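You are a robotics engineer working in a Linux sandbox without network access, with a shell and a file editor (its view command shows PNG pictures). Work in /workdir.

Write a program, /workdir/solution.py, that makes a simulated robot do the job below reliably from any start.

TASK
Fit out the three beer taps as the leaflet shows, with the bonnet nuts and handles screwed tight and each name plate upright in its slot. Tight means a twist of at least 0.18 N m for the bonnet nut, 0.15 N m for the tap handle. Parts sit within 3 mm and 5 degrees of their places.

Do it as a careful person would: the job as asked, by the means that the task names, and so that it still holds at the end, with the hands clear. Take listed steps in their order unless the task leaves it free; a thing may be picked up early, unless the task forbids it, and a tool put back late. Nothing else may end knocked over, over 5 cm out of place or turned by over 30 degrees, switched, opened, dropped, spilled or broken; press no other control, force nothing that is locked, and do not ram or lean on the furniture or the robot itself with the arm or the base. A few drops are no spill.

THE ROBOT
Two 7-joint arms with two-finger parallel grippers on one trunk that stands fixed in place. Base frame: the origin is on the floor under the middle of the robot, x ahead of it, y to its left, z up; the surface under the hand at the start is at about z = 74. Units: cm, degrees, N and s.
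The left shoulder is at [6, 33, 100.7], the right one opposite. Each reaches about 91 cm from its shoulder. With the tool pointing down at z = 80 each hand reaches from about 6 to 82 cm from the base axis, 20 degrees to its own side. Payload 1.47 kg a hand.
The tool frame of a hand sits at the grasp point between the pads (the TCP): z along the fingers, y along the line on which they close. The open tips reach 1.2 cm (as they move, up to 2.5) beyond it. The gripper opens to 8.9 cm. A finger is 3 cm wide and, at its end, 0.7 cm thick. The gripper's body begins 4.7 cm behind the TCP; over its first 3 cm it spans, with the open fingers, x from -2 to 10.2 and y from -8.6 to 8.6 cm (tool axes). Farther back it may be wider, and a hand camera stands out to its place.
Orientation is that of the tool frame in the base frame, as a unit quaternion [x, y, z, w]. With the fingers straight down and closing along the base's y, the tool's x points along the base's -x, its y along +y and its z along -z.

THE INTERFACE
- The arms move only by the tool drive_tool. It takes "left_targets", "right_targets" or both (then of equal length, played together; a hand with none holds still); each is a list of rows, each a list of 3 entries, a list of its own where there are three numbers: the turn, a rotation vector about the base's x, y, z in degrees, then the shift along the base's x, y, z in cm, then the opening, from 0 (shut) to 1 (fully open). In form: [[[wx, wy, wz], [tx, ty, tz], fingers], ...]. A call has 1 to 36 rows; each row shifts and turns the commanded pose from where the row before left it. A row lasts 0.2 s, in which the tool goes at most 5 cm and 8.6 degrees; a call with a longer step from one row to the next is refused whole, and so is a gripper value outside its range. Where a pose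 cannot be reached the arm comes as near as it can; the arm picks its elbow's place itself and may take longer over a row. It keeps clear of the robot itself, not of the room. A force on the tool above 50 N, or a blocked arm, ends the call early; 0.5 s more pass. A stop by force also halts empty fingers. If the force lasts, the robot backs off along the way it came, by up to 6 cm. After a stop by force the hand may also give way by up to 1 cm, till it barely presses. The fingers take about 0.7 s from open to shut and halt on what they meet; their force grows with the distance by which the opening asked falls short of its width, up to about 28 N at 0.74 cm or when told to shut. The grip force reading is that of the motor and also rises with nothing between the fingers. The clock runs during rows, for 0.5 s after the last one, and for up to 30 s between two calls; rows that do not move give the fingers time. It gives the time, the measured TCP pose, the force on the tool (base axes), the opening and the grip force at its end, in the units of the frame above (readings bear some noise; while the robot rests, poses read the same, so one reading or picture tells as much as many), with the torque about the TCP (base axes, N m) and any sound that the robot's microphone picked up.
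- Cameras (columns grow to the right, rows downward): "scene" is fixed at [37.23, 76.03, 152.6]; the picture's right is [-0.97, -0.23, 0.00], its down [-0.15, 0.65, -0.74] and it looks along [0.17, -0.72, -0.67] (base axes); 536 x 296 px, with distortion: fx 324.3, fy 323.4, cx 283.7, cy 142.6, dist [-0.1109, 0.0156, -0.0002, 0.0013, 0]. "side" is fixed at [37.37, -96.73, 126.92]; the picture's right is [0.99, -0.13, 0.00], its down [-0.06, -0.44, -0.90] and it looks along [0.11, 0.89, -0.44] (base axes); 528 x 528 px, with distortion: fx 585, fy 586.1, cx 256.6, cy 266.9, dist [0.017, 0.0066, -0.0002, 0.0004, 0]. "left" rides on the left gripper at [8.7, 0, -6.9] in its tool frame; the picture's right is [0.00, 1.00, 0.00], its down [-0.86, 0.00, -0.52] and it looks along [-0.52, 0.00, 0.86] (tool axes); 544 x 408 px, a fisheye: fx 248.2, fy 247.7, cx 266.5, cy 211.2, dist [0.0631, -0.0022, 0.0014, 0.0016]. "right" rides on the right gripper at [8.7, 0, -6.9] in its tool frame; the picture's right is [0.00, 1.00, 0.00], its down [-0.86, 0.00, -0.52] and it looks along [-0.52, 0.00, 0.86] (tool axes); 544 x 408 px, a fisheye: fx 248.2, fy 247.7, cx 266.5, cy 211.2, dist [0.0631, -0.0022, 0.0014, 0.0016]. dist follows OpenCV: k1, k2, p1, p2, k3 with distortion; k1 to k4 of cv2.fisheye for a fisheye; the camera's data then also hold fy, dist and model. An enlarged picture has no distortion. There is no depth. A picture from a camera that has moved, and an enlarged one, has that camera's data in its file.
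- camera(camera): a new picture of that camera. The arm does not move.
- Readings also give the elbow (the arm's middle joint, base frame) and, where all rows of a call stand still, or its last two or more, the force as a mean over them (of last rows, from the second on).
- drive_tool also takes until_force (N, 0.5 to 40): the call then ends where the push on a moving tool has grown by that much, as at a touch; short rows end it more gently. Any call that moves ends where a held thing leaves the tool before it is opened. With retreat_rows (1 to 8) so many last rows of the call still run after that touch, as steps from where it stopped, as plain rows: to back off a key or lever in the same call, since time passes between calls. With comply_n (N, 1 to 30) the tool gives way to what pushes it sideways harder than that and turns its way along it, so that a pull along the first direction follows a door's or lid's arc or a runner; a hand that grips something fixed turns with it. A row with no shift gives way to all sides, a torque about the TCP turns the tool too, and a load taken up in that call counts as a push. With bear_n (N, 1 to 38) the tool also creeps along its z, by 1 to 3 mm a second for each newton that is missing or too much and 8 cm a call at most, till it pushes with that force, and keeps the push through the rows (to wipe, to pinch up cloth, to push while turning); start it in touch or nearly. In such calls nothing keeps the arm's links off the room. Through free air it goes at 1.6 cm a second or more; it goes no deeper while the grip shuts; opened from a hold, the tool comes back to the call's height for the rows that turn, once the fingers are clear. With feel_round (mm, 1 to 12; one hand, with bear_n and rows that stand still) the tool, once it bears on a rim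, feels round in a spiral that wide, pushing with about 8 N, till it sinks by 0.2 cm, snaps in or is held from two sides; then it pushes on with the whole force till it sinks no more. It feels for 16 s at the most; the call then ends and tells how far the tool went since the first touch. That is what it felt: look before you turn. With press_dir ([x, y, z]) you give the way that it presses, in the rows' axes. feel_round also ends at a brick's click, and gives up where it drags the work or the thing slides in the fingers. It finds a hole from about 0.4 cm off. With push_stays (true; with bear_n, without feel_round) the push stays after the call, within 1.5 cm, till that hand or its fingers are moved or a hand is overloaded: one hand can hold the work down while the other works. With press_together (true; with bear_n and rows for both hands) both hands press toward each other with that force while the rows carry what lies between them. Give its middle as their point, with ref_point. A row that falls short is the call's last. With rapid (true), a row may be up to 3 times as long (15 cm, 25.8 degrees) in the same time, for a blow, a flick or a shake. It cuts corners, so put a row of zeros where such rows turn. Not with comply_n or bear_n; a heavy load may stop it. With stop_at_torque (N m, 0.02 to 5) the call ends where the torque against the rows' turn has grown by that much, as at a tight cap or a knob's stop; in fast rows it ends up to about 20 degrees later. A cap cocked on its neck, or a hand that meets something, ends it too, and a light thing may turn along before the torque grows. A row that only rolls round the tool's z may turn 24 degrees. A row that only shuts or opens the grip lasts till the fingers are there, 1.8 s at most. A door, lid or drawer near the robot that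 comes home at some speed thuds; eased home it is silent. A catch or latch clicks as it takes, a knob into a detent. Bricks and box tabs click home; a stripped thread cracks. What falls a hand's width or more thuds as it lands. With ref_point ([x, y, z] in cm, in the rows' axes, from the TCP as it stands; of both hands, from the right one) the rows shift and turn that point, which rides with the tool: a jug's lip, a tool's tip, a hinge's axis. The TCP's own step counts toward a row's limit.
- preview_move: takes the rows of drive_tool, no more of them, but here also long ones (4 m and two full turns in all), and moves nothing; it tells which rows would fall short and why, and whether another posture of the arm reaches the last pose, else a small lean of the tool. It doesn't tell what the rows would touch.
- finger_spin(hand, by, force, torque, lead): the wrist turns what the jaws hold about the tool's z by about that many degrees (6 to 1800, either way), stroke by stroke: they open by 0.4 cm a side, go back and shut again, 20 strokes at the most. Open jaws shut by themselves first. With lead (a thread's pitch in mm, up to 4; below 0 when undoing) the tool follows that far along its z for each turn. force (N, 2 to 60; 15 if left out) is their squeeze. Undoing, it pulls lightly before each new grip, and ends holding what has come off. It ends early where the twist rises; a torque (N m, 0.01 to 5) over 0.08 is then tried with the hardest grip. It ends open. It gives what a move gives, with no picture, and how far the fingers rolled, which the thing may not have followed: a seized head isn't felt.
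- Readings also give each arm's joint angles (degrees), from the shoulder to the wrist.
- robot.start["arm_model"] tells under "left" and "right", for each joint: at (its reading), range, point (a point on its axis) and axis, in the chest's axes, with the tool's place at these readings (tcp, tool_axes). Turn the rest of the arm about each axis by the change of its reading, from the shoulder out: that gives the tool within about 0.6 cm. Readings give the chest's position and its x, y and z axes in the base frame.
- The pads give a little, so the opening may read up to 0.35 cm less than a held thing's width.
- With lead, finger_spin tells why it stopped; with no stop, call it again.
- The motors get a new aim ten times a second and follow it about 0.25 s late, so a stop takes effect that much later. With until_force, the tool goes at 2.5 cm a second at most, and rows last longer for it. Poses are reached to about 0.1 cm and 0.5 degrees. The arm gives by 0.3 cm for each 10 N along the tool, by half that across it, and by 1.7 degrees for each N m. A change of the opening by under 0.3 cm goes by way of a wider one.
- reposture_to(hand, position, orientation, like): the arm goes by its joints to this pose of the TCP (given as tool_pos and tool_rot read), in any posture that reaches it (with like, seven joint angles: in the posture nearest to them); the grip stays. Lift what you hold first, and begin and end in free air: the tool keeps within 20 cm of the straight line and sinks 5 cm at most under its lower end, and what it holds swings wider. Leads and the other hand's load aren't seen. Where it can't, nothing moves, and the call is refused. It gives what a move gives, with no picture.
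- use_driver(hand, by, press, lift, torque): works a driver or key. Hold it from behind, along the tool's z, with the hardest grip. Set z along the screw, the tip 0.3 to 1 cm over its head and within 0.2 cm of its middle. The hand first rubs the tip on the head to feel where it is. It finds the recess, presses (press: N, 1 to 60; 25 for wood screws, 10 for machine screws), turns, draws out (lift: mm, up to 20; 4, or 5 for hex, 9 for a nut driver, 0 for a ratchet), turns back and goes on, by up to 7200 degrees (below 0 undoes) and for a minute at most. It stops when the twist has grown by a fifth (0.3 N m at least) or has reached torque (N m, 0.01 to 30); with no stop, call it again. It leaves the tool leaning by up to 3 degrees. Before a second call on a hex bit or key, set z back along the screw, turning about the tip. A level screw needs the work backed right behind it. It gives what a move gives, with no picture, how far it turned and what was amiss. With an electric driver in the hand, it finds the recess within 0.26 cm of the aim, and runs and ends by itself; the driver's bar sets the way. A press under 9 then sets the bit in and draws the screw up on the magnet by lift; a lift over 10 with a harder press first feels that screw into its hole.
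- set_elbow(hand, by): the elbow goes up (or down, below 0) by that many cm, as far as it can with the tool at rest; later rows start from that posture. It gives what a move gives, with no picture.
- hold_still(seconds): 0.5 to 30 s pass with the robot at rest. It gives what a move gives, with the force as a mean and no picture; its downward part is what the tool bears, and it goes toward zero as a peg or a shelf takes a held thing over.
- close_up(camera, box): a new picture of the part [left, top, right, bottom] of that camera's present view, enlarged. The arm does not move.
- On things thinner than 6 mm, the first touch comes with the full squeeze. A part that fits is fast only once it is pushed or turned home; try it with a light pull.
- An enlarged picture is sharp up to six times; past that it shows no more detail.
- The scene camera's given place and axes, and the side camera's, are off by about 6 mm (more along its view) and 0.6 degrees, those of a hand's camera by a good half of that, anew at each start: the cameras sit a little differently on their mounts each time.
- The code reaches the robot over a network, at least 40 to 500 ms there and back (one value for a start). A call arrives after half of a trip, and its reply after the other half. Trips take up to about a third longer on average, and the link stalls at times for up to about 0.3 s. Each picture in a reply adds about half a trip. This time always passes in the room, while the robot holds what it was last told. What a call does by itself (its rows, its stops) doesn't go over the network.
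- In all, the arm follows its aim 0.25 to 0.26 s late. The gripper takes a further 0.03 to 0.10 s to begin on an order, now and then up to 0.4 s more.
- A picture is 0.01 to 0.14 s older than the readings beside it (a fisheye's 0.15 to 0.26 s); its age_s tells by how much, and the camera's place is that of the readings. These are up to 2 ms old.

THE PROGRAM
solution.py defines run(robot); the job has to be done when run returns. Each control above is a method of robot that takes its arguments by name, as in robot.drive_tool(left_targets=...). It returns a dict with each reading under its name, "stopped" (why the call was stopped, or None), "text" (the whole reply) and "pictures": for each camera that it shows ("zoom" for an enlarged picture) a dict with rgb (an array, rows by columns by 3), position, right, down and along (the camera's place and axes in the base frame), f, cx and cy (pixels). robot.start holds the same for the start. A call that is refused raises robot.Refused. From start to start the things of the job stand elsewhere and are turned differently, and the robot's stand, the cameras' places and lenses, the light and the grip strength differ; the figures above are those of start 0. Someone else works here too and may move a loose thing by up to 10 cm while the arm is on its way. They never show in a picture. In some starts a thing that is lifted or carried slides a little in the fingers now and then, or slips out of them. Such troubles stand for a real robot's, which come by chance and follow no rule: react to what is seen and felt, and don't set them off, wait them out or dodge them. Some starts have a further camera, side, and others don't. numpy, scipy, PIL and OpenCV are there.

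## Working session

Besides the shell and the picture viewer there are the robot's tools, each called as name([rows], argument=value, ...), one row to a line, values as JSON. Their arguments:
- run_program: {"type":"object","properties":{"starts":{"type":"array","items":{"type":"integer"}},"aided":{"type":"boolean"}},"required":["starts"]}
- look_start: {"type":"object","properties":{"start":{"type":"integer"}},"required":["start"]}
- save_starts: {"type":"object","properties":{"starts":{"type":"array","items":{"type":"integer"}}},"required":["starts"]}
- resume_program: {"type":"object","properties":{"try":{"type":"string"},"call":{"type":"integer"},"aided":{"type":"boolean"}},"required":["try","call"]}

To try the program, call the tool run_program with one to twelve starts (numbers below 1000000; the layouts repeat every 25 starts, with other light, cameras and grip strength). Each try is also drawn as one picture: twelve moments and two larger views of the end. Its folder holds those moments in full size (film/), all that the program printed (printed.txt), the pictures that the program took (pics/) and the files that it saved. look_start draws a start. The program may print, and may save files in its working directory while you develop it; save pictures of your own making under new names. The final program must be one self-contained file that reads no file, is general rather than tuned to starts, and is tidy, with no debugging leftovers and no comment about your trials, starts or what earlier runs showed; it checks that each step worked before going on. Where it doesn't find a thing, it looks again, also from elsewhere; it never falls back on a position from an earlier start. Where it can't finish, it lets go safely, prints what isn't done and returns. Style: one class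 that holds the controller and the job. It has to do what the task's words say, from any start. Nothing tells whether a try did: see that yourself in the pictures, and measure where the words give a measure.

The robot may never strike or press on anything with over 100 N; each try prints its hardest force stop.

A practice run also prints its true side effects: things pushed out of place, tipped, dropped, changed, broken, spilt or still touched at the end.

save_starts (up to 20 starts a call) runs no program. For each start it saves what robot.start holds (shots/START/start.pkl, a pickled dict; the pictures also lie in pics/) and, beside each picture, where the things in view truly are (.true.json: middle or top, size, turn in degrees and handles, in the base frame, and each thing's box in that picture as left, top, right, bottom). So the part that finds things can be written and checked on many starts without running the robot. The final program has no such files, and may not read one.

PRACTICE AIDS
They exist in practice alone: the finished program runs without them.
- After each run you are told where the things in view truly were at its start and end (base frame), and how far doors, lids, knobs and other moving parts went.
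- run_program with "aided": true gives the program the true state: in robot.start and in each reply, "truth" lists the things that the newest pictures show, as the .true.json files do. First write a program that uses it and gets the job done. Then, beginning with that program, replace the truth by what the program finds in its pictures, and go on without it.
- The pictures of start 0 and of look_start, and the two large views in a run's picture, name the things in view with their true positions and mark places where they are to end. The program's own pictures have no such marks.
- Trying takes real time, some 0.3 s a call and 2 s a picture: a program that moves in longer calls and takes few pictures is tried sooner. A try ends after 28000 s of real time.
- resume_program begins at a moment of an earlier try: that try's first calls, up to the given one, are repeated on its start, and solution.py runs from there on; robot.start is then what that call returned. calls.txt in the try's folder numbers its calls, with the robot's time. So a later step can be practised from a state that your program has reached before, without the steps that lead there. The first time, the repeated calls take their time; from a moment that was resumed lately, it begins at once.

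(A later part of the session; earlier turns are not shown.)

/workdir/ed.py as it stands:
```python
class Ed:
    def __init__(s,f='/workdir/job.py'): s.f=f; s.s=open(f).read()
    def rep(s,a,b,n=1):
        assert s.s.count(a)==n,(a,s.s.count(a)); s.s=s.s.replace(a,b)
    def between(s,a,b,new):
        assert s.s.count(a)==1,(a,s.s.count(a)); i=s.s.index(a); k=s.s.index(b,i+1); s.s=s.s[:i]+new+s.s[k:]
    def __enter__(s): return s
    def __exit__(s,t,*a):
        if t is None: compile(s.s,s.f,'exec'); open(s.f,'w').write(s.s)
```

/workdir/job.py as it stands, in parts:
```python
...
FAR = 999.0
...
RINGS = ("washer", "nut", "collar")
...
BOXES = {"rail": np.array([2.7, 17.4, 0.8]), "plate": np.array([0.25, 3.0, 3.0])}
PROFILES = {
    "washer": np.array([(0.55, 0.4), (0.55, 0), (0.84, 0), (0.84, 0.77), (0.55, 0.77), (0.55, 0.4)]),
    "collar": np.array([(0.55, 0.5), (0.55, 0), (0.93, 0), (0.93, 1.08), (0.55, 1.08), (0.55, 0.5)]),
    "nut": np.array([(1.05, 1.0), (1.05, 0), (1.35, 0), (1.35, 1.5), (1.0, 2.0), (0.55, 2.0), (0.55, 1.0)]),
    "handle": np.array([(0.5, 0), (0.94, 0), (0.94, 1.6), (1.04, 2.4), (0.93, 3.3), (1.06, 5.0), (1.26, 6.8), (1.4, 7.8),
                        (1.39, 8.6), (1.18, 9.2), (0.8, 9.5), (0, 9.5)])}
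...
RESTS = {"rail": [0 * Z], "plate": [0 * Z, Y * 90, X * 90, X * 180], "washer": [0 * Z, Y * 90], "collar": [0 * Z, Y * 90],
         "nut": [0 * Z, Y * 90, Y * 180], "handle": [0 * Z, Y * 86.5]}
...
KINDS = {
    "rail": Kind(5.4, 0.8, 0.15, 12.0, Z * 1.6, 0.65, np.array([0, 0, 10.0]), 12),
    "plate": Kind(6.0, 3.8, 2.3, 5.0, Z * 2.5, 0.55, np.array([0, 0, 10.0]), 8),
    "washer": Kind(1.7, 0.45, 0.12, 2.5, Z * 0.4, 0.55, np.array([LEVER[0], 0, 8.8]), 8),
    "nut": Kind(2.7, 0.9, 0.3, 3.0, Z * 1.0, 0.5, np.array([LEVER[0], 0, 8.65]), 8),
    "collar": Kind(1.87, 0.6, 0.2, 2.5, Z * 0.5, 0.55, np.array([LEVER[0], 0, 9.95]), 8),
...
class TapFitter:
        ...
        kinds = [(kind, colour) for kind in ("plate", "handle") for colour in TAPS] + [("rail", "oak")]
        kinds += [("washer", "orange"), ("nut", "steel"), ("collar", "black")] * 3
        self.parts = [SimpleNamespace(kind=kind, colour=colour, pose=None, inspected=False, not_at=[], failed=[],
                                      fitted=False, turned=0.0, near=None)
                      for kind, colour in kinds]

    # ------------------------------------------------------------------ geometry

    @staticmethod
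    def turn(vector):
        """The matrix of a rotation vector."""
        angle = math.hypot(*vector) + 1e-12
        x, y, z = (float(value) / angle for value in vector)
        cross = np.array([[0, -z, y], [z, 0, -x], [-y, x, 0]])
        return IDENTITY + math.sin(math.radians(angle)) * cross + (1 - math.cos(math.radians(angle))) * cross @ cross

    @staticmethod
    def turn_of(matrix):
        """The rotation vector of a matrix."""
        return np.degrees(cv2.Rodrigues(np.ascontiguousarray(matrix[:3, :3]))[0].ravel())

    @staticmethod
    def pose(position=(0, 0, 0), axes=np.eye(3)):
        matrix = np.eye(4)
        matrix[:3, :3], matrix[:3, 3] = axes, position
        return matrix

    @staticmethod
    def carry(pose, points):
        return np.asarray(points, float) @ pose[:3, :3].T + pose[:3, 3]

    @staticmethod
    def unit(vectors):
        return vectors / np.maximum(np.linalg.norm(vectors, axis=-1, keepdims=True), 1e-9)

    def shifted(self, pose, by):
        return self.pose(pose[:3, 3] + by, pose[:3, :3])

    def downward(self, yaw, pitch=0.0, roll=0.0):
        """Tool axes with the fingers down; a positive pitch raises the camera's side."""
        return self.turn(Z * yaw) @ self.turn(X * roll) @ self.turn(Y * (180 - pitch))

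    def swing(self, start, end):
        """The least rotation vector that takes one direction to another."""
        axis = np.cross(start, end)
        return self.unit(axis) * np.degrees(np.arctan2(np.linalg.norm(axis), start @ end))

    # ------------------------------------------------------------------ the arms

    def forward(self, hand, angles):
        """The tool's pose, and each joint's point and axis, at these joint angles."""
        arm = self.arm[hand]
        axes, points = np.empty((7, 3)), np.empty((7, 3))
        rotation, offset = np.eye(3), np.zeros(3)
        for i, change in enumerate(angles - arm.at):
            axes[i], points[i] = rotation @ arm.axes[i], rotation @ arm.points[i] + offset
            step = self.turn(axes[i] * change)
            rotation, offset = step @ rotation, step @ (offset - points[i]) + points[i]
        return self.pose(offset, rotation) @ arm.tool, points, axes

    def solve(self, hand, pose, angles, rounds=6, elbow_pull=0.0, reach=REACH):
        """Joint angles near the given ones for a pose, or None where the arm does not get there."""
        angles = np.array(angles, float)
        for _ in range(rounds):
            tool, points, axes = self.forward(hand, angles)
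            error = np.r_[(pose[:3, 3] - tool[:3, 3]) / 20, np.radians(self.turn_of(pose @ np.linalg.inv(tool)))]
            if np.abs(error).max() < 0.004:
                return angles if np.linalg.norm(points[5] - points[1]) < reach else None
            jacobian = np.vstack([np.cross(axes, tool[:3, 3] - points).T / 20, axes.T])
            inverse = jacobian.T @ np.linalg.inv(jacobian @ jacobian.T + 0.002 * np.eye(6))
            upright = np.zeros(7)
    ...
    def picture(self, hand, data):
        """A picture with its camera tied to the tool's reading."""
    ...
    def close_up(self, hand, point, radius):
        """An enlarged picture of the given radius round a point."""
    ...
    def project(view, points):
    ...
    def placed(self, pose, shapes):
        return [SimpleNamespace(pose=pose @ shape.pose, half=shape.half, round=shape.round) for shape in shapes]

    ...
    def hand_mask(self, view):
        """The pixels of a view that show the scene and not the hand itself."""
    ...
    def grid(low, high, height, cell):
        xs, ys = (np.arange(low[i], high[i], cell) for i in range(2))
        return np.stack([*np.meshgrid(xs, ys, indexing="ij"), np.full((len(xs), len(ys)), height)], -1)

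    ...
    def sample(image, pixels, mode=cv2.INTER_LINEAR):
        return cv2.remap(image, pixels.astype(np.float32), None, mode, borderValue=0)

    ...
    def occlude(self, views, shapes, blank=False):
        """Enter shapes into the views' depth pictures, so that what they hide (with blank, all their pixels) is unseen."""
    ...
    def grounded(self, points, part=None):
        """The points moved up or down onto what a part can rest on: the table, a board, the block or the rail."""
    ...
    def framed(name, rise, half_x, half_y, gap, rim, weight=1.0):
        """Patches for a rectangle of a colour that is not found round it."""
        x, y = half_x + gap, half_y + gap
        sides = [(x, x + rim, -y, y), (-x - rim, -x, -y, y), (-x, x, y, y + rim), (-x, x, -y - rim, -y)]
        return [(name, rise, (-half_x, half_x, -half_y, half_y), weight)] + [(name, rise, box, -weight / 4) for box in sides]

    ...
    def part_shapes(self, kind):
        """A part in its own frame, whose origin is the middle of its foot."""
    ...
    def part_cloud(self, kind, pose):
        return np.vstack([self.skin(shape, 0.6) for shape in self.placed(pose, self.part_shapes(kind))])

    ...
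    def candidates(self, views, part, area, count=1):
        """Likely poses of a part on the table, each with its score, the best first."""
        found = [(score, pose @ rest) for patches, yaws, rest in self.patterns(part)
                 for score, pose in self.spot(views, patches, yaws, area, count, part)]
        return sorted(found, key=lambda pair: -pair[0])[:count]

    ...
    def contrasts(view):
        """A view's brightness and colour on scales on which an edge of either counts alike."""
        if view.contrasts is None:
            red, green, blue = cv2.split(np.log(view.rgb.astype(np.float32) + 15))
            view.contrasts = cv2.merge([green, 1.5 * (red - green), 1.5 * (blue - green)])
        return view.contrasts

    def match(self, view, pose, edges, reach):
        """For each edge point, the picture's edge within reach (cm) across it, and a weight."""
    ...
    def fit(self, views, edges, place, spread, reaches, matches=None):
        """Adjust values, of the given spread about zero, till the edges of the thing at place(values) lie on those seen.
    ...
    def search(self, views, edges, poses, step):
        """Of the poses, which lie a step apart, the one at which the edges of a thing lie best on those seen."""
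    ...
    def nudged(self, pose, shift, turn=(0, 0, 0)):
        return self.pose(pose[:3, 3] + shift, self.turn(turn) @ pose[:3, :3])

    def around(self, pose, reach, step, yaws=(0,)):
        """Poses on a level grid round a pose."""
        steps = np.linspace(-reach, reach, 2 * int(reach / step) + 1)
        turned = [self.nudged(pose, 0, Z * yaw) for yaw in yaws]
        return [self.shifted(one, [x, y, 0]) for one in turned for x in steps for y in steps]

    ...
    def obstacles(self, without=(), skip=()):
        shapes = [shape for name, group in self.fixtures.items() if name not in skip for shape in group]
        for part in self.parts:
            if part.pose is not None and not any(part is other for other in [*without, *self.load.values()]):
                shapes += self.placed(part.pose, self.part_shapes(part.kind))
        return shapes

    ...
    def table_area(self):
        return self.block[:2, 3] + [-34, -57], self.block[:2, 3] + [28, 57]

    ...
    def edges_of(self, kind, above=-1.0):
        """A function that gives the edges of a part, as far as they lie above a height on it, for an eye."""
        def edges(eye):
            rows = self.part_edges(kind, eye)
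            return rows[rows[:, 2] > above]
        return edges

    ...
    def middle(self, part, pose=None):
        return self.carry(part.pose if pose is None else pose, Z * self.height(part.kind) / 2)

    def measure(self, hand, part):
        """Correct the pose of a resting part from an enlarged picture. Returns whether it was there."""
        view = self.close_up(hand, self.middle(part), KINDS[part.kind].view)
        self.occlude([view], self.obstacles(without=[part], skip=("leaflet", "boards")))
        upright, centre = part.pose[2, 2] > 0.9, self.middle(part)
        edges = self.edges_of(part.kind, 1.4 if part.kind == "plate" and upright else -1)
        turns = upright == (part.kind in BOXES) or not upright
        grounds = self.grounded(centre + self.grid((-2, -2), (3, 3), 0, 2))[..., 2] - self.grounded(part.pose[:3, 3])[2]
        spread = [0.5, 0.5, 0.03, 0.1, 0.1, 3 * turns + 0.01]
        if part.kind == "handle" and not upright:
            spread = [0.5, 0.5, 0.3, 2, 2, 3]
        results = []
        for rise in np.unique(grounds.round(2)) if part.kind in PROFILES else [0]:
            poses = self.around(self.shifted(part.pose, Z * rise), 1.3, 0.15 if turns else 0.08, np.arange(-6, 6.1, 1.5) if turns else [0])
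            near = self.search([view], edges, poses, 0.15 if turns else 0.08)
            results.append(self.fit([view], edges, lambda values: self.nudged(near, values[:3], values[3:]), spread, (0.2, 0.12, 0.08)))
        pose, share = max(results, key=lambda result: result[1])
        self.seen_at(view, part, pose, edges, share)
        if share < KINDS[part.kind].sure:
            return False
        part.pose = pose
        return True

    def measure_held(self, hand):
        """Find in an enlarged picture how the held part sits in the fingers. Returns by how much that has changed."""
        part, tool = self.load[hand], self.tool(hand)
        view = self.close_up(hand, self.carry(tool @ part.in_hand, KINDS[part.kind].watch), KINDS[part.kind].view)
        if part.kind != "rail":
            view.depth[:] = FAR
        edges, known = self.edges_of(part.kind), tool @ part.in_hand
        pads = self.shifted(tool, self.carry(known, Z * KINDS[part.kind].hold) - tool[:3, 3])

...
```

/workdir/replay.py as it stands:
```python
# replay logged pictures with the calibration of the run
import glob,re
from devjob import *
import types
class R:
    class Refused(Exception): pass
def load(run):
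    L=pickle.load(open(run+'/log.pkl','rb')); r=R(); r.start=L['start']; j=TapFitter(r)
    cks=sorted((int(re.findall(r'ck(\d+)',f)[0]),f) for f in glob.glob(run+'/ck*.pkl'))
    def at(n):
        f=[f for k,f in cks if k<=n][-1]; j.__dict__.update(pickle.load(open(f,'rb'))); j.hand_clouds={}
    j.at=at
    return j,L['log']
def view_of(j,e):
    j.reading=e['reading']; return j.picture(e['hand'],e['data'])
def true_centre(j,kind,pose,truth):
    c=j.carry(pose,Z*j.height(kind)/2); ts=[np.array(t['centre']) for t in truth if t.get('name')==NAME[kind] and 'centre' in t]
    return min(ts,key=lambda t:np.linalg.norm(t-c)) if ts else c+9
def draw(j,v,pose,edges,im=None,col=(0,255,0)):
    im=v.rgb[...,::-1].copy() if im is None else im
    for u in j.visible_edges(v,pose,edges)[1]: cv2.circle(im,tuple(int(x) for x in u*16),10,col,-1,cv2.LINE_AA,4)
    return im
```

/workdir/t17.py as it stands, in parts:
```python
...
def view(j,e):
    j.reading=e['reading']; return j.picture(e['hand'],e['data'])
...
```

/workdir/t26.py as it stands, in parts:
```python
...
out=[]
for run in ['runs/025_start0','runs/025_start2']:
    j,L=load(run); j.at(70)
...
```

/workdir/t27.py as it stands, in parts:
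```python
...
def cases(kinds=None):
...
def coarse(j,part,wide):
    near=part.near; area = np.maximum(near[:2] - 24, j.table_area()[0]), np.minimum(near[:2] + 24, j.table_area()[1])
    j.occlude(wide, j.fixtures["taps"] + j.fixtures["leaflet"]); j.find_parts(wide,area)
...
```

View /tmp/m.png

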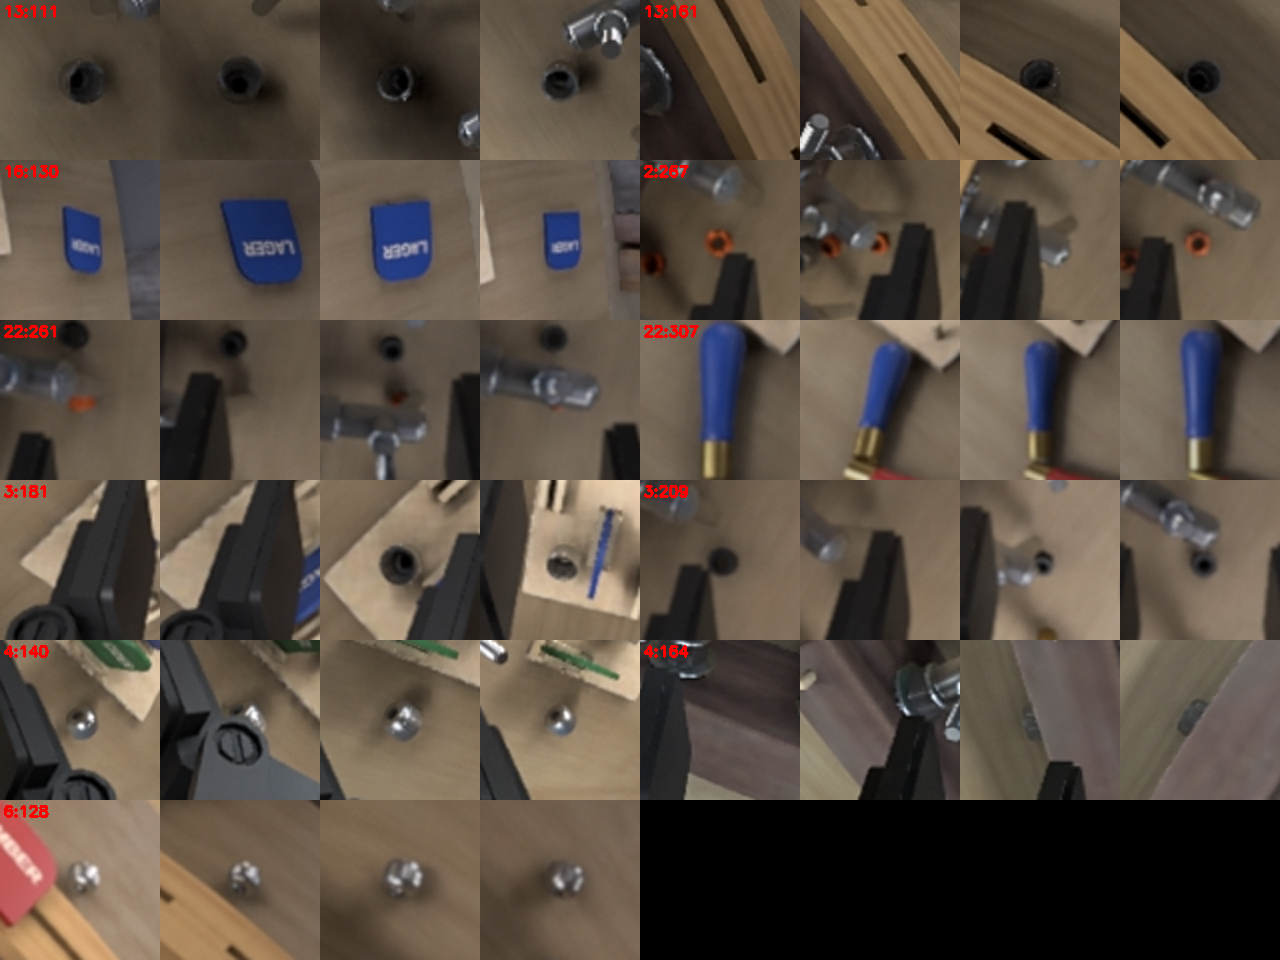

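```bash
cd /workdir; cat > e1.py <<'EOF'
from ed import Ed
with Ed() as e:
    e.rep('''        view.colours, view.maps = colours - np.median(self.table_colours[view.hand][-5:], axis=0), {}
''','''        view.colours = colours - np.median(self.table_colours[view.hand][-5:], axis=0)
        view.maps = {"busy": np.clip(cv2.morphologyEx(green, cv2.MORPH_GRADIENT, np.ones((5, 5))) / 0.4 - 0.3, 0, 1)}
''')
    e.rep('''        """Give a view its colours against the table top: brightness, redness and blueness, as logarithms."""''',
    '''        """Give a view its colours against the table top (brightness, redness and blueness, as logarithms) and its contrast."""''')
    e.rep("(self.framed(part.colour, 0.5, 2.6, 2.6, 0.7, 1.0), np.arange(0, 90, 6),","(self.framed(part.colour, 0.5, 2.6, 2.6, 0.7, 1.0, 1.5), np.arange(0, 90, 6),")
    e.rep('''        return [(self.framed(part.colour, 0.7 * height, 0.7 * radius, 0.7 * radius, 0.5 * radius + 0.3, 0.6), [0], np.eye(4))]
''','''        looks = {"steel": 0.5, "busy": 0.6} if part.kind == "nut" and part.near is not None else {part.colour: 1.0}
        patches = [patch for name, weight in looks.items()
                   for patch in self.framed(name, 0.7 * height, 0.7 * radius, 0.7 * radius, 0.5 * radius + 0.3, 0.6, weight)]
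        return [(patches, [0], np.eye(4))]
''')
EOF
python3 e1.py
cat > t28.py <<'EOF'
from t27 import *
for name,j,part,t,wide,close in cases(['nut','plate']):
    coarse(j,part,wide); pose=part.pose; part.pose=None
    if part.kind=='plate': print(name,'plate',t['tilt'],'%.2f'%part.score,None if pose is None else (j.middle(part,pose)-t['centre'],pose[2,2].round(1))); continue
    for v in wide: v.depth=j.hand_mask(v)*np.float32(FAR)
    j.occlude(wide, j.fixtures["taps"] + j.fixtures["leaflet"])
    for p in j.parts:
        if p.pose is not None: j.occlude(wide, j.placed(p.pose, j.part_shapes(p.kind)), blank=p.kind != "rail")
    near=part.near; area = np.maximum(near[:2] - 24, j.table_area()[0]), np.minimum(near[:2] + 24, j.table_area()[1])
    C=j.candidates(wide,part,area,5)
    print(name,t['tilt'],' '.join('%.2f%s'%(s,'*' if np.linalg.norm(j.middle(part,p)-t['centre'])<1.2 else str((p[:3,3]-j.block[:3,3]).round().astype(int))) for s,p in C))
EOF
python3 t28.py
```

```text
0:65 plate 90 0.72 (array([-0.5,  1.9,  2.2]), np.float64(1.0))
0:85 plate 90 0.89 (array([0.26, 2.4 , 2.7 ]), np.float64(1.0))
0:107 0 0.77* 0.32[ -2 -18   0] 0.32[-33   3   0] 0.25[  3 -27   1] 0.24[-33  -8   0]
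0:128 0 0.82* 0.46[-2 18  0] 0.41[ -2 -18   0] 0.39[-2 17 12] 0.39[ 2 16 12]
0:149 0 0.74* 0.27[ -9 -40   1] 0.25[ -1 -28   1] 0.24[ -2 -18   0] 0.24[  3 -31   1]
13:66 plate 0 1.02 (array([-0.13,  0.06,  0.  ]), np.float64(1.0))
13:87 plate 90 0.84 (array([ 0.09, -0.25,  0.  ]), np.float64(1.0))
13:111 180 0.48* 0.32[-13  -4   0] 0.22[7 3 0] 0.21[-32 -22   0] 0.21[  2 -23   1]
13:139 0 0.64* 0.33[-33 -20   0] 0.31[-33 -32   0] 0.30[-13  -6   0] 0.30[-33 -35   0]
13:161 180 0.49* 0.38[16 10  0] 0.31[-12  -5   0] 0.24[  0 -17  12] 0.24[ 0  8 12]
16:84 plate 90 1.08 (array([ 0.08, -0.07, -0.05]), np.float64(0.0))
16:106 plate 90 0.81 (array([ 0.07, -1.44,  2.1 ]), np.float64(1.0))
16:130 plate 90 0.20 None
16:152 0 0.70* 0.35[ 5 -5  0] 0.32[9 2 0] 0.28[-8 -7  0] 0.24[5 0 0]
16:172 90 0.68* 0.30[9 2 0] 0.27[ -3 -22   0] 0.26[-8 23  0] 0.25[  1 -11  12]
16:201 0 0.64* 0.34[ 2  6 12] 0.30[9 2 0] 0.25[  1 -11  12] 0.23[ 2  8 12]
2:67 plate 0 1.09 (array([ 0.01, -0.02,  0.  ]), np.float64(1.0))
2:89 plate 9 0.90 (array([0.38, 0.09, 0.  ]), np.float64(1.0))
2:111 180 0.36* 0.35[-3 31  1] 0.27[12 33  0] 0.26[-2 18  0] 0.23[14 24  0]
2:136 90 0.84* 0.31[-7  7  0] 0.28[14 23  0] 0.26[ 2 15 12] 0.25[16 18  0]
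2:159 90 0.84* 0.39[ -2 -18   0] 0.25[ -9 -40   1] 0.24[  0 -36   1] 0.23[-33  -9   0]
22:66 plate 90 1.18 (array([ 0.25, -0.19, -0.05]), np.float64(0.0))
22:89 plate 0 1.07 (array([-0.06,  0.02,  0.  ]), np.float64(1.0))
22:113 90 0.80* 0.31[17  3  0] 0.27[16  8  0] 0.26[15 10  0] 0.26[15 13  0]
22:136 0 0.66* 0.39[-33  -4   0] 0.33[ -2 -18   0] 0.29[-15  -4   0] 0.27[-33   5   0]
22:160 90 0.76* 0.27[-17 -27   0] 0.27[-13 -32   0] 0.26[-17 -32   0] 0.25[-33  -7   0]
3:86 plate 0 0.97 (array([-0.36,  0.39,  0.  ]), np.float64(1.0))
3:111 plate 90 1.10 (array([ 0.35,  0.05, -0.05]), np.float64(0.0))
3:137 0 0.76* 0.46[-14  -6   0] 0.28[ -2 -18   0] 0.28[-33 -11   0] 0.26[-10 -33   0]
3:161 90 0.83* 0.54[-14  -6   0] 0.33[ -2 -18   0] 0.26[-33  -3   0] 0.25[-27 -17   0]
3:181 180 0.59[-14  -6   0] 0.58* 0.30[ -2 -18   0] 0.27[-27 -17   0] 0.25[  3 -23   1]
4:71 plate 173 0.82 (array([ 0.21, -0.43, -0.1 ]), np.float64(1.0))
4:94 plate 9 1.04 (array([0.06, 0.28, 0.  ]), np.float64(1.0))
4:116 0 0.52* 0.35[10 33  0] 0.35[-3 31  1] 0.34[-2 18  0] 0.31[-13  -8   0]
4:140 90 0.32[14 19  0] 0.30[-13  -7   0] 0.30[ -2 -18   0] 0.29[-14   4   0] 0.26[-14   2   0]
4:164 90 0.27[-14  -8   0] 0.26[-14   8   0] 0.26[-17   2   2] 0.25[-14  -2   0] 0.25[-14  -6   0]
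6:63 plate 90 0.96 (array([-0.59, -0.07, -0.05]), np.float64(0.0))
6:86 plate 90 0.88 (array([ 0.02,  0.38, -0.05]), np.float64(0.0))
6:108 90 0.92* 0.32[-33  -8   0] 0.29[ -2 -18   0] 0.25[-33  -4   0] 0.23[12 15  0]
6:128 90 0.36[ 11 -11   0] 0.29[11 -9  0] 0.26[ -2 -18   0] 0.23[  0 -11  12] 0.23[ 9 23  0]
6:152 0 0.76* 0.32[ 11 -12   0] 0.31[12 -9  0] 0.26[ -8 -40   1] 0.26[ 11 -10   0]
```

```bash
cd /workdir; cat > e1.py <<'EOF'
from ed import Ed
with Ed() as e:
    e.between('    def measure(self, hand, part):','    def measure_held(','''    @staticmethod
    def stance(pose, kind):
        """How a part rests, as an index into its RESTS."""
        ups = Rotation.from_rotvec(RESTS[kind], degrees=True).as_matrix()[:, 2]
        either_way = [1, 1, 0 if kind in ("plate", "nut") else 1]
        return int(np.argmax(np.where(either_way, np.abs(ups * pose[2, :3]), ups * pose[2, :3]).sum(1)
                             + np.where(np.abs(ups[:, 2]) < 0.5, (kind != "plate") * np.hypot(*pose[2, :2]) * (1 - np.abs(pose[2, 0]) / max(1e-6, np.hypot(*pose[2, :2]))), 0)))

    def stood(self, part, axes, ground):
        """The pose of a part that is so turned, with its middle over a point and its lowest point on it."""
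        pose = self.pose(axes=axes)
        return self.shifted(pose, ground - [*self.middle(part, pose)[:2], self.part_cloud(part.kind, pose)[:, 2].min()])

    def guesses(self, part, eye, any_way):
        """Poses that a part may have which is seen from the eye: as it is thought to rest, or in any way."""
        centre = self.middle(part)
        grounds = np.unique(self.grounded(centre + self.grid((-2, -2), (3, 3), 0, 2), part)[..., 2].round(2))
        if any_way and part.kind != "rail":
            turns = [self.turn(Z * yaw) @ self.turn(rest) for rest in RESTS[part.kind]
                     for yaw in range(0, 360, 12 if part.kind == "plate" or 0 < rest[1] < 180 else 360)]
            poses = [self.stood(part, axes, np.r_[centre[:2], ground]) for axes in turns for ground in grounds]
        else:
            rises = grounds - self.grounded(centre, part)[2]
            poses = [self.shifted(part.pose, Z * rise) for rise in rises if abs(rise) < (2 if part.kind in PROFILES else 0.01)]
        slant = (eye - centre) * [1, 1, 0] / (eye - centre)[2]
        return [self.shifted(pose, slant * (self.middle(part, pose) - centre)[2]) for pose in poses]

    def measure(self, hand, part, any_way=False):
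        """Correct the pose of a resting part from an enlarged picture. Returns whether it was there."""
        view = self.close_up(hand, self.middle(part), KINDS[part.kind].view + any_way)
        self.occlude([view], self.obstacles(without=[part], skip=("leaflet", "boards")))

        def matched(guess, reach, step, yaws):
            upright = guess[2, 2] > 0.9
            edges = self.edges_of(part.kind, 1.4 if part.kind == "plate" and upright else -1)
            turns = part.kind in BOXES or abs(guess[2, 2]) < 0.9
            spread = [0.5, 0.5, 0.03, 0.1, 0.1, 3 * turns + 0.01]
            if turns and part.kind not in RINGS and (any_way or not upright):
                spread = [0.5, 0.5, 0.3, 3, 3, 3]
            step *= 1.9 if turns else 1
            near = self.search([view], edges, self.around(guess, reach, step, yaws if turns else [0]), step)
            return (*self.fit([view], edges, lambda values: self.nudged(near, values[:3], values[3:]), spread, (0.2, 0.12, 0.08)), edges)

        guesses = self.guesses(part, view.eye, any_way)
        if any_way:
            results = [matched(guess, 1.5 if part.kind in RINGS else 2.8, 0.1, (-4, 0, 4)) for guess in guesses]
            guesses = [result[0] for result in sorted(results, key=lambda result: -result[1])[:4]]
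        pose, share, edges = max((matched(guess, 1.3, 0.08, np.arange(-6, 6.1, 1.5)) for guess in guesses), key=lambda result: result[1])
        self.seen_at(view, part, pose, edges, share)
        if share < KINDS[part.kind].sure:
            return False
        part.pose = pose
        return True

''')
    e.between('''    @staticmethod
    def stance(pose, kind):''','    def stood(','''    @staticmethod
    def stance(part):
        """How a part rests: 0 upright, 1 lying, 2 in a way that leads to upright only by way of lying."""
        up = part.pose[2, :3]
        if abs(up[2]) < 0.7:
            return 1 + (part.kind == "plate" and abs(up[1]) > 0.7)
        return 2 * (up[2] < 0 and len(RESTS[part.kind]) > 2)

''')
EOF
python3 e1.py
cat > t28.py <<'EOF'
from t27 import *
import sys
ims=[]
for name,j,part,t,wide,close in cases(sys.argv[1].split(',')):
    if not close or (part.kind in('washer','collar') and t['tilt']!=90 and len(ims)>5): continue
    coarse(j,part,wide)
    if part.pose is None or np.linalg.norm((j.middle(part)-t['centre'])[:2])>2.8: part.pose=j.pose(j.grounded(np.array(t['centre'])+[.4,-.4,0],part))
    j.close_up=lambda *a: close[0]
    def seen_at(v,p,pose,edges,share):
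        im=cv2.resize(draw(j,v,pose,edges),(272,272),interpolation=cv2.INTER_AREA); cv2.putText(im,'%s %.2f'%(name,share),(3,16),0,.5,(0,0,255),2); ims.append(im)
        print(name,p.kind,'share %.2f'%share,'err',j.middle(p,pose)-t['centre'],'tilt',t['tilt'],round(np.degrees(np.arccos(np.clip(pose[2,2],-1,1)))),'%.1fs'%(time.time()-t0),flush=True)
    j.seen_at=seen_at; t0=time.time()
    j.measure('left',part,True)
while len(ims)%6: ims.append(ims[0]*0)
cv2.imwrite('/tmp/m_%s.png'%sys.argv[1][:3],np.vstack([np.hstack(ims[i:i+6]) for i in range(0,len(ims),6)]))
EOF
(timeout 560 python3 t28.py plate,rail > /tmp/a.txt 2>&1 &); timeout 560 python3 t28.py nut; sleep 100; cat /tmp/a.txt
```

```text
0:107 nut share 0.67 err [-0.01 -0.03 -0.02] tilt 0 180 3.0s
0:128 nut share 0.62 err [ 0.01 -0.09 -0.  ] tilt 0 0 2.7s
0:149 nut share 0.74 err [-0.2   0.03 -0.02] tilt 0 180 2.4s
13:111 nut share 0.89 err [ 0.05 -0.01  0.03] tilt 180 180 2.1s
13:139 nut share 0.64 err [ 0.02  0.04 -0.02] tilt 0 180 2.5s
13:161 nut share 0.96 err [0.07 0.08 0.02] tilt 180 180 2.7s
16:152 nut share 0.76 err [-0.09 -0.13 -0.01] tilt 0 180 2.7s
16:172 nut share 0.83 err [-0.01 -0.01 -0.07] tilt 90 90 1.8s
16:201 nut share 0.74 err [-0.13  0.24  0.32] tilt 0 90 2.7s
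2:111 nut share 0.95 err [-0.02  0.03  0.02] tilt 180 180 3.5s
2:136 nut share 0.79 err [ 0.03 -0.02 -0.09] tilt 90 90 4.2s
2:159 nut share 0.81 err [-0.    0.07 -0.06] tilt 90 90 2.2s
22:113 nut share 0.61 err [ 0.43 -0.31 -0.39] tilt 90 0 2.2s
22:136 nut share 0.77 err [ 0.14 -0.1  -0.02] tilt 0 180 1.9s
22:160 nut share 0.79 err [-0.01  0.03 -0.09] tilt 90 90 2.1s
3:137 nut share 0.68 err [ 0.19 -0.01 -0.02] tilt 0 180 2.3s
3:161 nut share 0.78 err [ 0.   -0.14 -0.08] tilt 90 90 2.9s
3:181 nut share 0.87 err [-0.01 -0.06  0.03] tilt 180 180 2.7s
4:116 nut share 0.63 err [ 0.01 -0.06 -0.  ] tilt 0 0 4.1s
4:140 nut share 0.81 err [-0.01  0.08 -0.07] tilt 90 90 2.1s
4:164 nut share 0.82 err [ 0.   -0.01 -0.05] tilt 90 90 1.6s
6:108 nut share 0.72 err [ 0.01 -0.27 -0.08] tilt 90 90 2.0s
6:128 nut share 0.61 err [ 0.56 -0.15 -0.4 ] tilt 90 0 1.9s
6:152 nut share 0.73 err [-0.34 -0.07  0.01] tilt 0 180 1.7s
0:65 plate share 0.96 err [-0.03 -0.13 -0.13] tilt 90 89 18.7s
0:85 plate share 0.97 err [-0.06 -0.09 -0.08] tilt 90 90 13.4s
13:66 plate share 1.00 err [-0.05 -0.18 -0.23] tilt 0 92 17.3s
13:87 plate share 0.50 err [ 0.61  0.07 -0.4 ] tilt 90 88 14.4s
16:61 rail share 0.99 err [ 0.04 -0.06  0.03] tilt 2 2 0.5s
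16:84 plate share 0.96 err [ 0.03 -0.05 -0.2 ] tilt 90 91 10.6s
16:106 plate share 1.00 err [-0.05  0.08 -0.03] tilt 90 90 21.8s
16:130 plate share 0.99 err [-0.01  0.06 -0.04] tilt 90 88 15.0s
2:67 plate share 0.98 err [-0.04  0.01 -0.02] tilt 0 2 26.5s
2:89 plate share 0.68 err [-0.01  0.25 -1.33] tilt 9 96 20.7s
```

```bash
cd /workdir; cat /tmp/a.txt | tail -12; cat > t29.py <<'EOF'
from t27 import *
C=[]
for name,j,part,t,wide,close in cases(['nut']):
    if close: C.append((name,t,close[0]))
pickle.dump(C,open('/tmp/nuts.pkl','wb'))
ims=[]
for name,t,v in C:
    if t['tilt']==0:
        im=cv2.resize(v.rgb[112:432,112:432,::-1],(340,340)); cv2.putText(im,name,(3,16),0,.5,(0,0,255),2); ims.append(im)
while len(ims)%4: ims.append(ims[0]*0)
cv2.imwrite('/tmp/m.png',np.vstack([np.hstack(ims[i:i+4]) for i in range(0,len(ims),4)]))
EOF
python3 t29.py
```

```text
0:65 plate share 0.96 err [-0.03 -0.13 -0.13] tilt 90 89 18.7s
0:85 plate share 0.97 err [-0.06 -0.09 -0.08] tilt 90 90 13.4s
13:66 plate share 1.00 err [-0.05 -0.18 -0.23] tilt 0 92 17.3s
13:87 plate share 0.50 err [ 0.61  0.07 -0.4 ] tilt 90 88 14.4s
16:61 rail share 0.99 err [ 0.04 -0.06  0.03] tilt 2 2 0.5s
16:84 plate share 0.96 err [ 0.03 -0.05 -0.2 ] tilt 90 91 10.6s
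16:106 plate share 1.00 err [-0.05  0.08 -0.03] tilt 90 90 21.8s
16:130 plate share 0.99 err [-0.01  0.06 -0.04] tilt 90 88 15.0s
2:67 plate share 0.98 err [-0.04  0.01 -0.02] tilt 0 2 26.5s
2:89 plate share 0.68 err [-0.01  0.25 -1.33] tilt 9 96 20.7s
```

View /tmp/m.png

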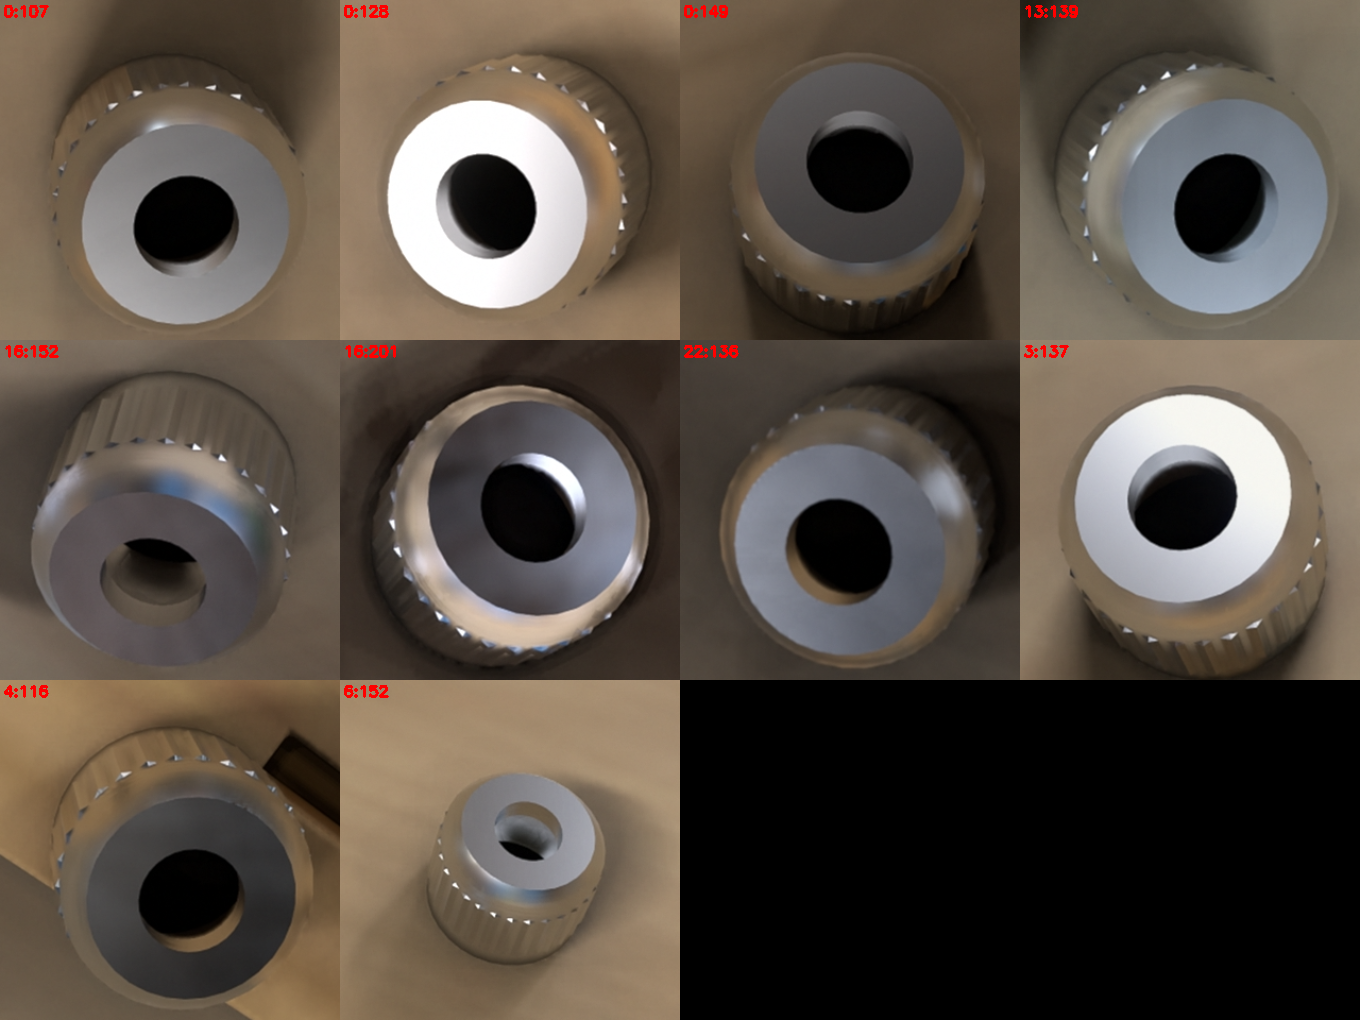

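```bash
cd /workdir; cat > t30.py <<'EOF'
from replay import *
import job
C=pickle.load(open('/tmp/nuts.pkl','rb')); j,L=load('runs/025_start0'); j.at(107)
part=SimpleNamespace(kind='nut',pose=None)
def prof(p): return np.array([(p[0],1.0),(p[0],0),(p[1],0),(p[2],p[3]),(p[4],2.0),(p[5],2.0),(p[5],1.0)])
p=np.array([1.05,1.3,1.35,1.6,1.1,.55]); job.PROFILES['nut']=prof(p); edges=j.edges_of('nut')
poses=[]
for name,t,v in C:
    c=np.array(t['centre']); best=None
    for yaw in (range(0,360,12) if t['tilt']==90 else [0]):
        ax=j.turn(Z*yaw)@j.turn(Y*t['tilt']); g=j.pose(c-ax[:,2],ax)
        r=j.fit([v],edges,lambda x:j.nudged(g,x[:3],x[3:]),[.2,.2,.03,.1,.1,3*(t['tilt']==90)+.01],(.2,.12,.08))
        if best is None or r[1]>best[1]: best=r
    poses.append(best[0])
def score(p):
    job.PROFILES['nut']=prof(p); out=[]
    for (name,t,v),g in zip(C,poses):
        out.append(j.fit([v],edges,lambda x:j.nudged(g,x[:3],x[3:]),[.2,.2,.03,.1,.1,3*(t['tilt']==90)+.01],(.12,.08))[1])
    out=np.array(out); T=np.array([c[1]['tilt'] for c in C]); return np.array([out[T==k].mean() for k in(0,90,180)])
print(score(p))
for i,vals in enumerate([np.arange(.98,1.15,.03),np.arange(1.22,1.4,.03),np.arange(1.25,1.42,.03),np.arange(1.4,1.8,.07),np.arange(1.0,1.17,.03),np.arange(.49,.62,.03)]):
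    rs=[]
    for x in vals: q=p.copy(); q[i]=x; rs.append(score(q))
    print(i,vals); print(np.array(rs).T); p[i]=vals[np.argmax(np.sum(rs,1))]
print(p)
EOF
python3 t30.py
```

```text
[0.87 0.8  0.72]
0 [0.98 1.01 1.04 1.07 1.1  1.13]
[[0.87 0.87 0.87 0.87 0.87 0.87]
 [0.8  0.8  0.8  0.81 0.81 0.81]
 [0.73 0.75 0.71 0.68 0.77 0.85]]
1 [1.22 1.25 1.28 1.31 1.34 1.37]
[[0.75 0.76 0.86 0.88 0.88 0.89]
 [0.73 0.75 0.79 0.83 0.83 0.81]
 [0.6  0.59 0.67 0.94 0.96 0.95]]
2 [1.25 1.28 1.31 1.34 1.37 1.4 ]
[[0.75 0.76 0.8  0.89 0.89 0.92]
 [0.72 0.76 0.81 0.84 0.81 0.74]
 [0.84 0.8  0.82 0.95 0.96 0.96]]
3 [1.4  1.47 1.54 1.61 1.68 1.75]
[[0.86 0.86 0.89 0.89 0.83 0.83]
 [0.81 0.83 0.82 0.84 0.77 0.79]
 [0.81 0.86 0.89 0.95 0.95 0.94]]
4 [1.   1.03 1.06 1.09 1.12 1.15]
[[0.61 0.7  0.86 0.89 0.89 0.87]
 [0.72 0.74 0.83 0.84 0.85 0.84]
 [0.95 0.95 0.95 0.95 0.95 0.95]]
5 [0.49 0.52 0.55 0.58 0.61]
[[0.81 0.88 0.89 0.89 0.85]
 [0.84 0.85 0.85 0.85 0.84]
 [0.95 0.95 0.95 0.95 0.95]]
[1.13 1.34 1.34 1.61 1.12 0.58]
```

```bash
cd /workdir; cat > e1.py <<'EOF'
from ed import Ed
with Ed() as e:
    e.rep("[(1.05, 1.0), (1.05, 0), (1.35, 0), (1.35, 1.5), (1.0, 2.0), (0.55, 2.0), (0.55, 1.0)]","[(1.14, 1.0), (1.14, 0), (1.34, 0), (1.34, 1.6), (1.1, 2.0), (0.56, 2.0), (0.56, 1.0)]")
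EOF
python3 e1.py; cat > t30.py <<'EOF'
from replay import *
import job
C=pickle.load(open('/tmp/nuts.pkl','rb')); j,L=load('runs/025_start0'); j.at(107)
edges=j.edges_of('nut')
for name,t,v in C:
    c=np.array(t['centre']); c[2]-=1.34 if t['tilt']==90 else 1; out=[]
    for tilt in (0,90,180):
        rs=[]
        for yaw in (range(0,360,12) if tilt==90 else [0]):
            ax=j.turn(Z*yaw)@j.turn(Y*tilt); g=j.pose(c+Z*(1.34 if tilt==90 else 1)-ax[:,2],ax)
            g=j.search([v],edges,j.around(g,1,.1),.1)
            p,s=j.fit([v],edges,lambda x:j.nudged(g,x[:3],x[3:]),[.5,.5,.03,.1,.1,3*(tilt==90)+.01],(.2,.12,.08))
            m=j.match(v,p,edges,.08); ok=m.weights*(np.abs(np.sum((j.project(v,j.carry(p,m.points))-m.pixels)*m.normals,1))/m.scale<.045+1.3/m.scale)
            im=j.contrasts(v); u=j.project(v,j.carry(p,m.points))[:,None]; n=m.normals[:,None]; b=cv2.GaussianBlur(im,(0,0),1.5)
            st=np.linalg.norm(j.sample(b,u+3*n)-j.sample(b,u-3*n),axis=2)[:,0]
            rs.append((s,ok.sum(),len(ok),np.sqrt(np.minimum(st,.6)).sum(),yaw))
        out.append(max(rs,key=lambda r:r[3]))
    print(name,t['tilt'],t['yaw'],' | '.join('%.2f %3d/%3d %4.1f %3d'%r for r in out), 'share',np.argmax([r[0] for r in out])*90==t['tilt'],'str',np.argmax([r[3] for r in out])*90==t['tilt'],'str/sqrt n',np.argmax([r[3]/r[2]**.5 for r in out])*90==t['tilt'])
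EOF
python3 t30.py
```

```text
0:107 0 32.0 0.77 122/150 71.1   0 | 0.45  79/159 49.7 252 | 0.66 104/151 52.1   0 share True str True str/sqrt n True
0:128 0 -1.0 0.88 134/150 77.8   0 | 0.50  80/157 52.5 156 | 0.69 106/151 54.4   0 share True str True str/sqrt n True
0:149 0 29.0 0.88 132/150 71.3   0 | 0.62 101/159 53.2  36 | 0.80 122/151 57.0   0 share True str True str/sqrt n True
13:111 180 53.0 0.68 109/150 75.8   0 | 0.56 103/157 67.2 228 | 0.98 149/151 110.5   0 share True str True str/sqrt n True
13:139 0 -34.0 0.84 126/150 68.4   0 | 0.50  86/157 48.4 252 | 0.72 110/151 49.7   0 share True str True str/sqrt n True
13:161 180 133.0 0.63 108/150 52.3   0 | 0.68 108/155 62.3 228 | 0.87 132/151 77.9   0 share True str True str/sqrt n True
16:152 0 -136.0 0.89 130/143 59.0   0 | 0.51  89/159 49.1  96 | 0.64 111/153 55.8   0 share True str True str/sqrt n True
16:172 90 -74.0 0.69 110/150 64.4   0 | 0.83 147/159 95.5 192 | 0.70 109/153 64.3   0 share True str True str/sqrt n True
16:201 0 141.0 0.96 147/150 98.6   0 | 0.71 113/157 68.2 252 | 0.78 121/151 83.6   0 share True str True str/sqrt n True
2:111 180 138.0 0.79 116/145 72.9   0 | 0.48 103/159 78.3 216 | 0.98 159/161 96.7   0 share True str True str/sqrt n True
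2:136 90 160.0 0.56  97/150 65.9   0 | 0.81 142/159 86.9  72 | 0.45  90/153 65.5   0 share True str True str/sqrt n True
2:159 90 -11.0 0.39  76/150 52.7   0 | 0.39  76/159 57.8 168 | 0.35  72/151 51.9   0 share False str True str/sqrt n True
22:113 90 -155.0 0.63  95/143 57.8   0 | 0.66 104/133 61.6 120 | 0.54  89/153 52.4   0 share True str True str/sqrt n True
22:136 0 -87.0 0.93 142/150 85.6   0 | 0.62 100/157 60.4 144 | 0.70 120/151 69.7   0 share True str True str/sqrt n True
22:160 90 40.0 0.67 106/150 63.8   0 | 0.88 146/157 91.5 312 | 0.70 109/151 65.2   0 share True str True str/sqrt n True
3:137 0 -43.0 0.95 142/150 83.3   0 | 0.58  96/157 56.5 156 | 0.69 116/151 54.9   0 share True str True str/sqrt n True
3:161 90 75.0 0.74 116/150 61.0   0 | 0.90 145/157 79.7 156 | 0.58  95/151 55.5   0 share True str True str/sqrt n True
3:181 180 41.0 0.69 109/150 59.4   0 | 0.68 107/157 60.9 264 | 0.90 140/151 88.3   0 share True str True str/sqrt n True
4:116 0 -178.0 0.90 133/150 74.5   0 | 0.28 104/157 69.0 180 | 0.61 122/151 60.5   0 share True str True str/sqrt n True
4:140 90 166.0 0.67 113/150 68.8   0 | 0.92 123/131 72.1  72 | 0.55 108/151 63.9   0 share True str True str/sqrt n True
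4:164 90 88.0 0.51  93/145 54.1   0 | 0.55 114/159 70.3  12 | 0.65 104/161 62.1   0 share False str True str/sqrt n True
6:108 90 -65.0 0.63  97/150 57.5   0 | 0.82 113/131 62.5  24 | 0.60  90/151 49.5   0 share True str True str/sqrt n True
6:128 90 -72.0 0.53  87/143 57.4   0 | 0.46  91/159 62.0 288 | 0.50 101/161 62.8   0 share False str False str/sqrt n False
6:152 0 -152.0 0.94 141/145 69.8   0 | 0.61  97/159 55.8  24 | 0.64 121/161 60.2   0 share True str True str/sqrt n True
```

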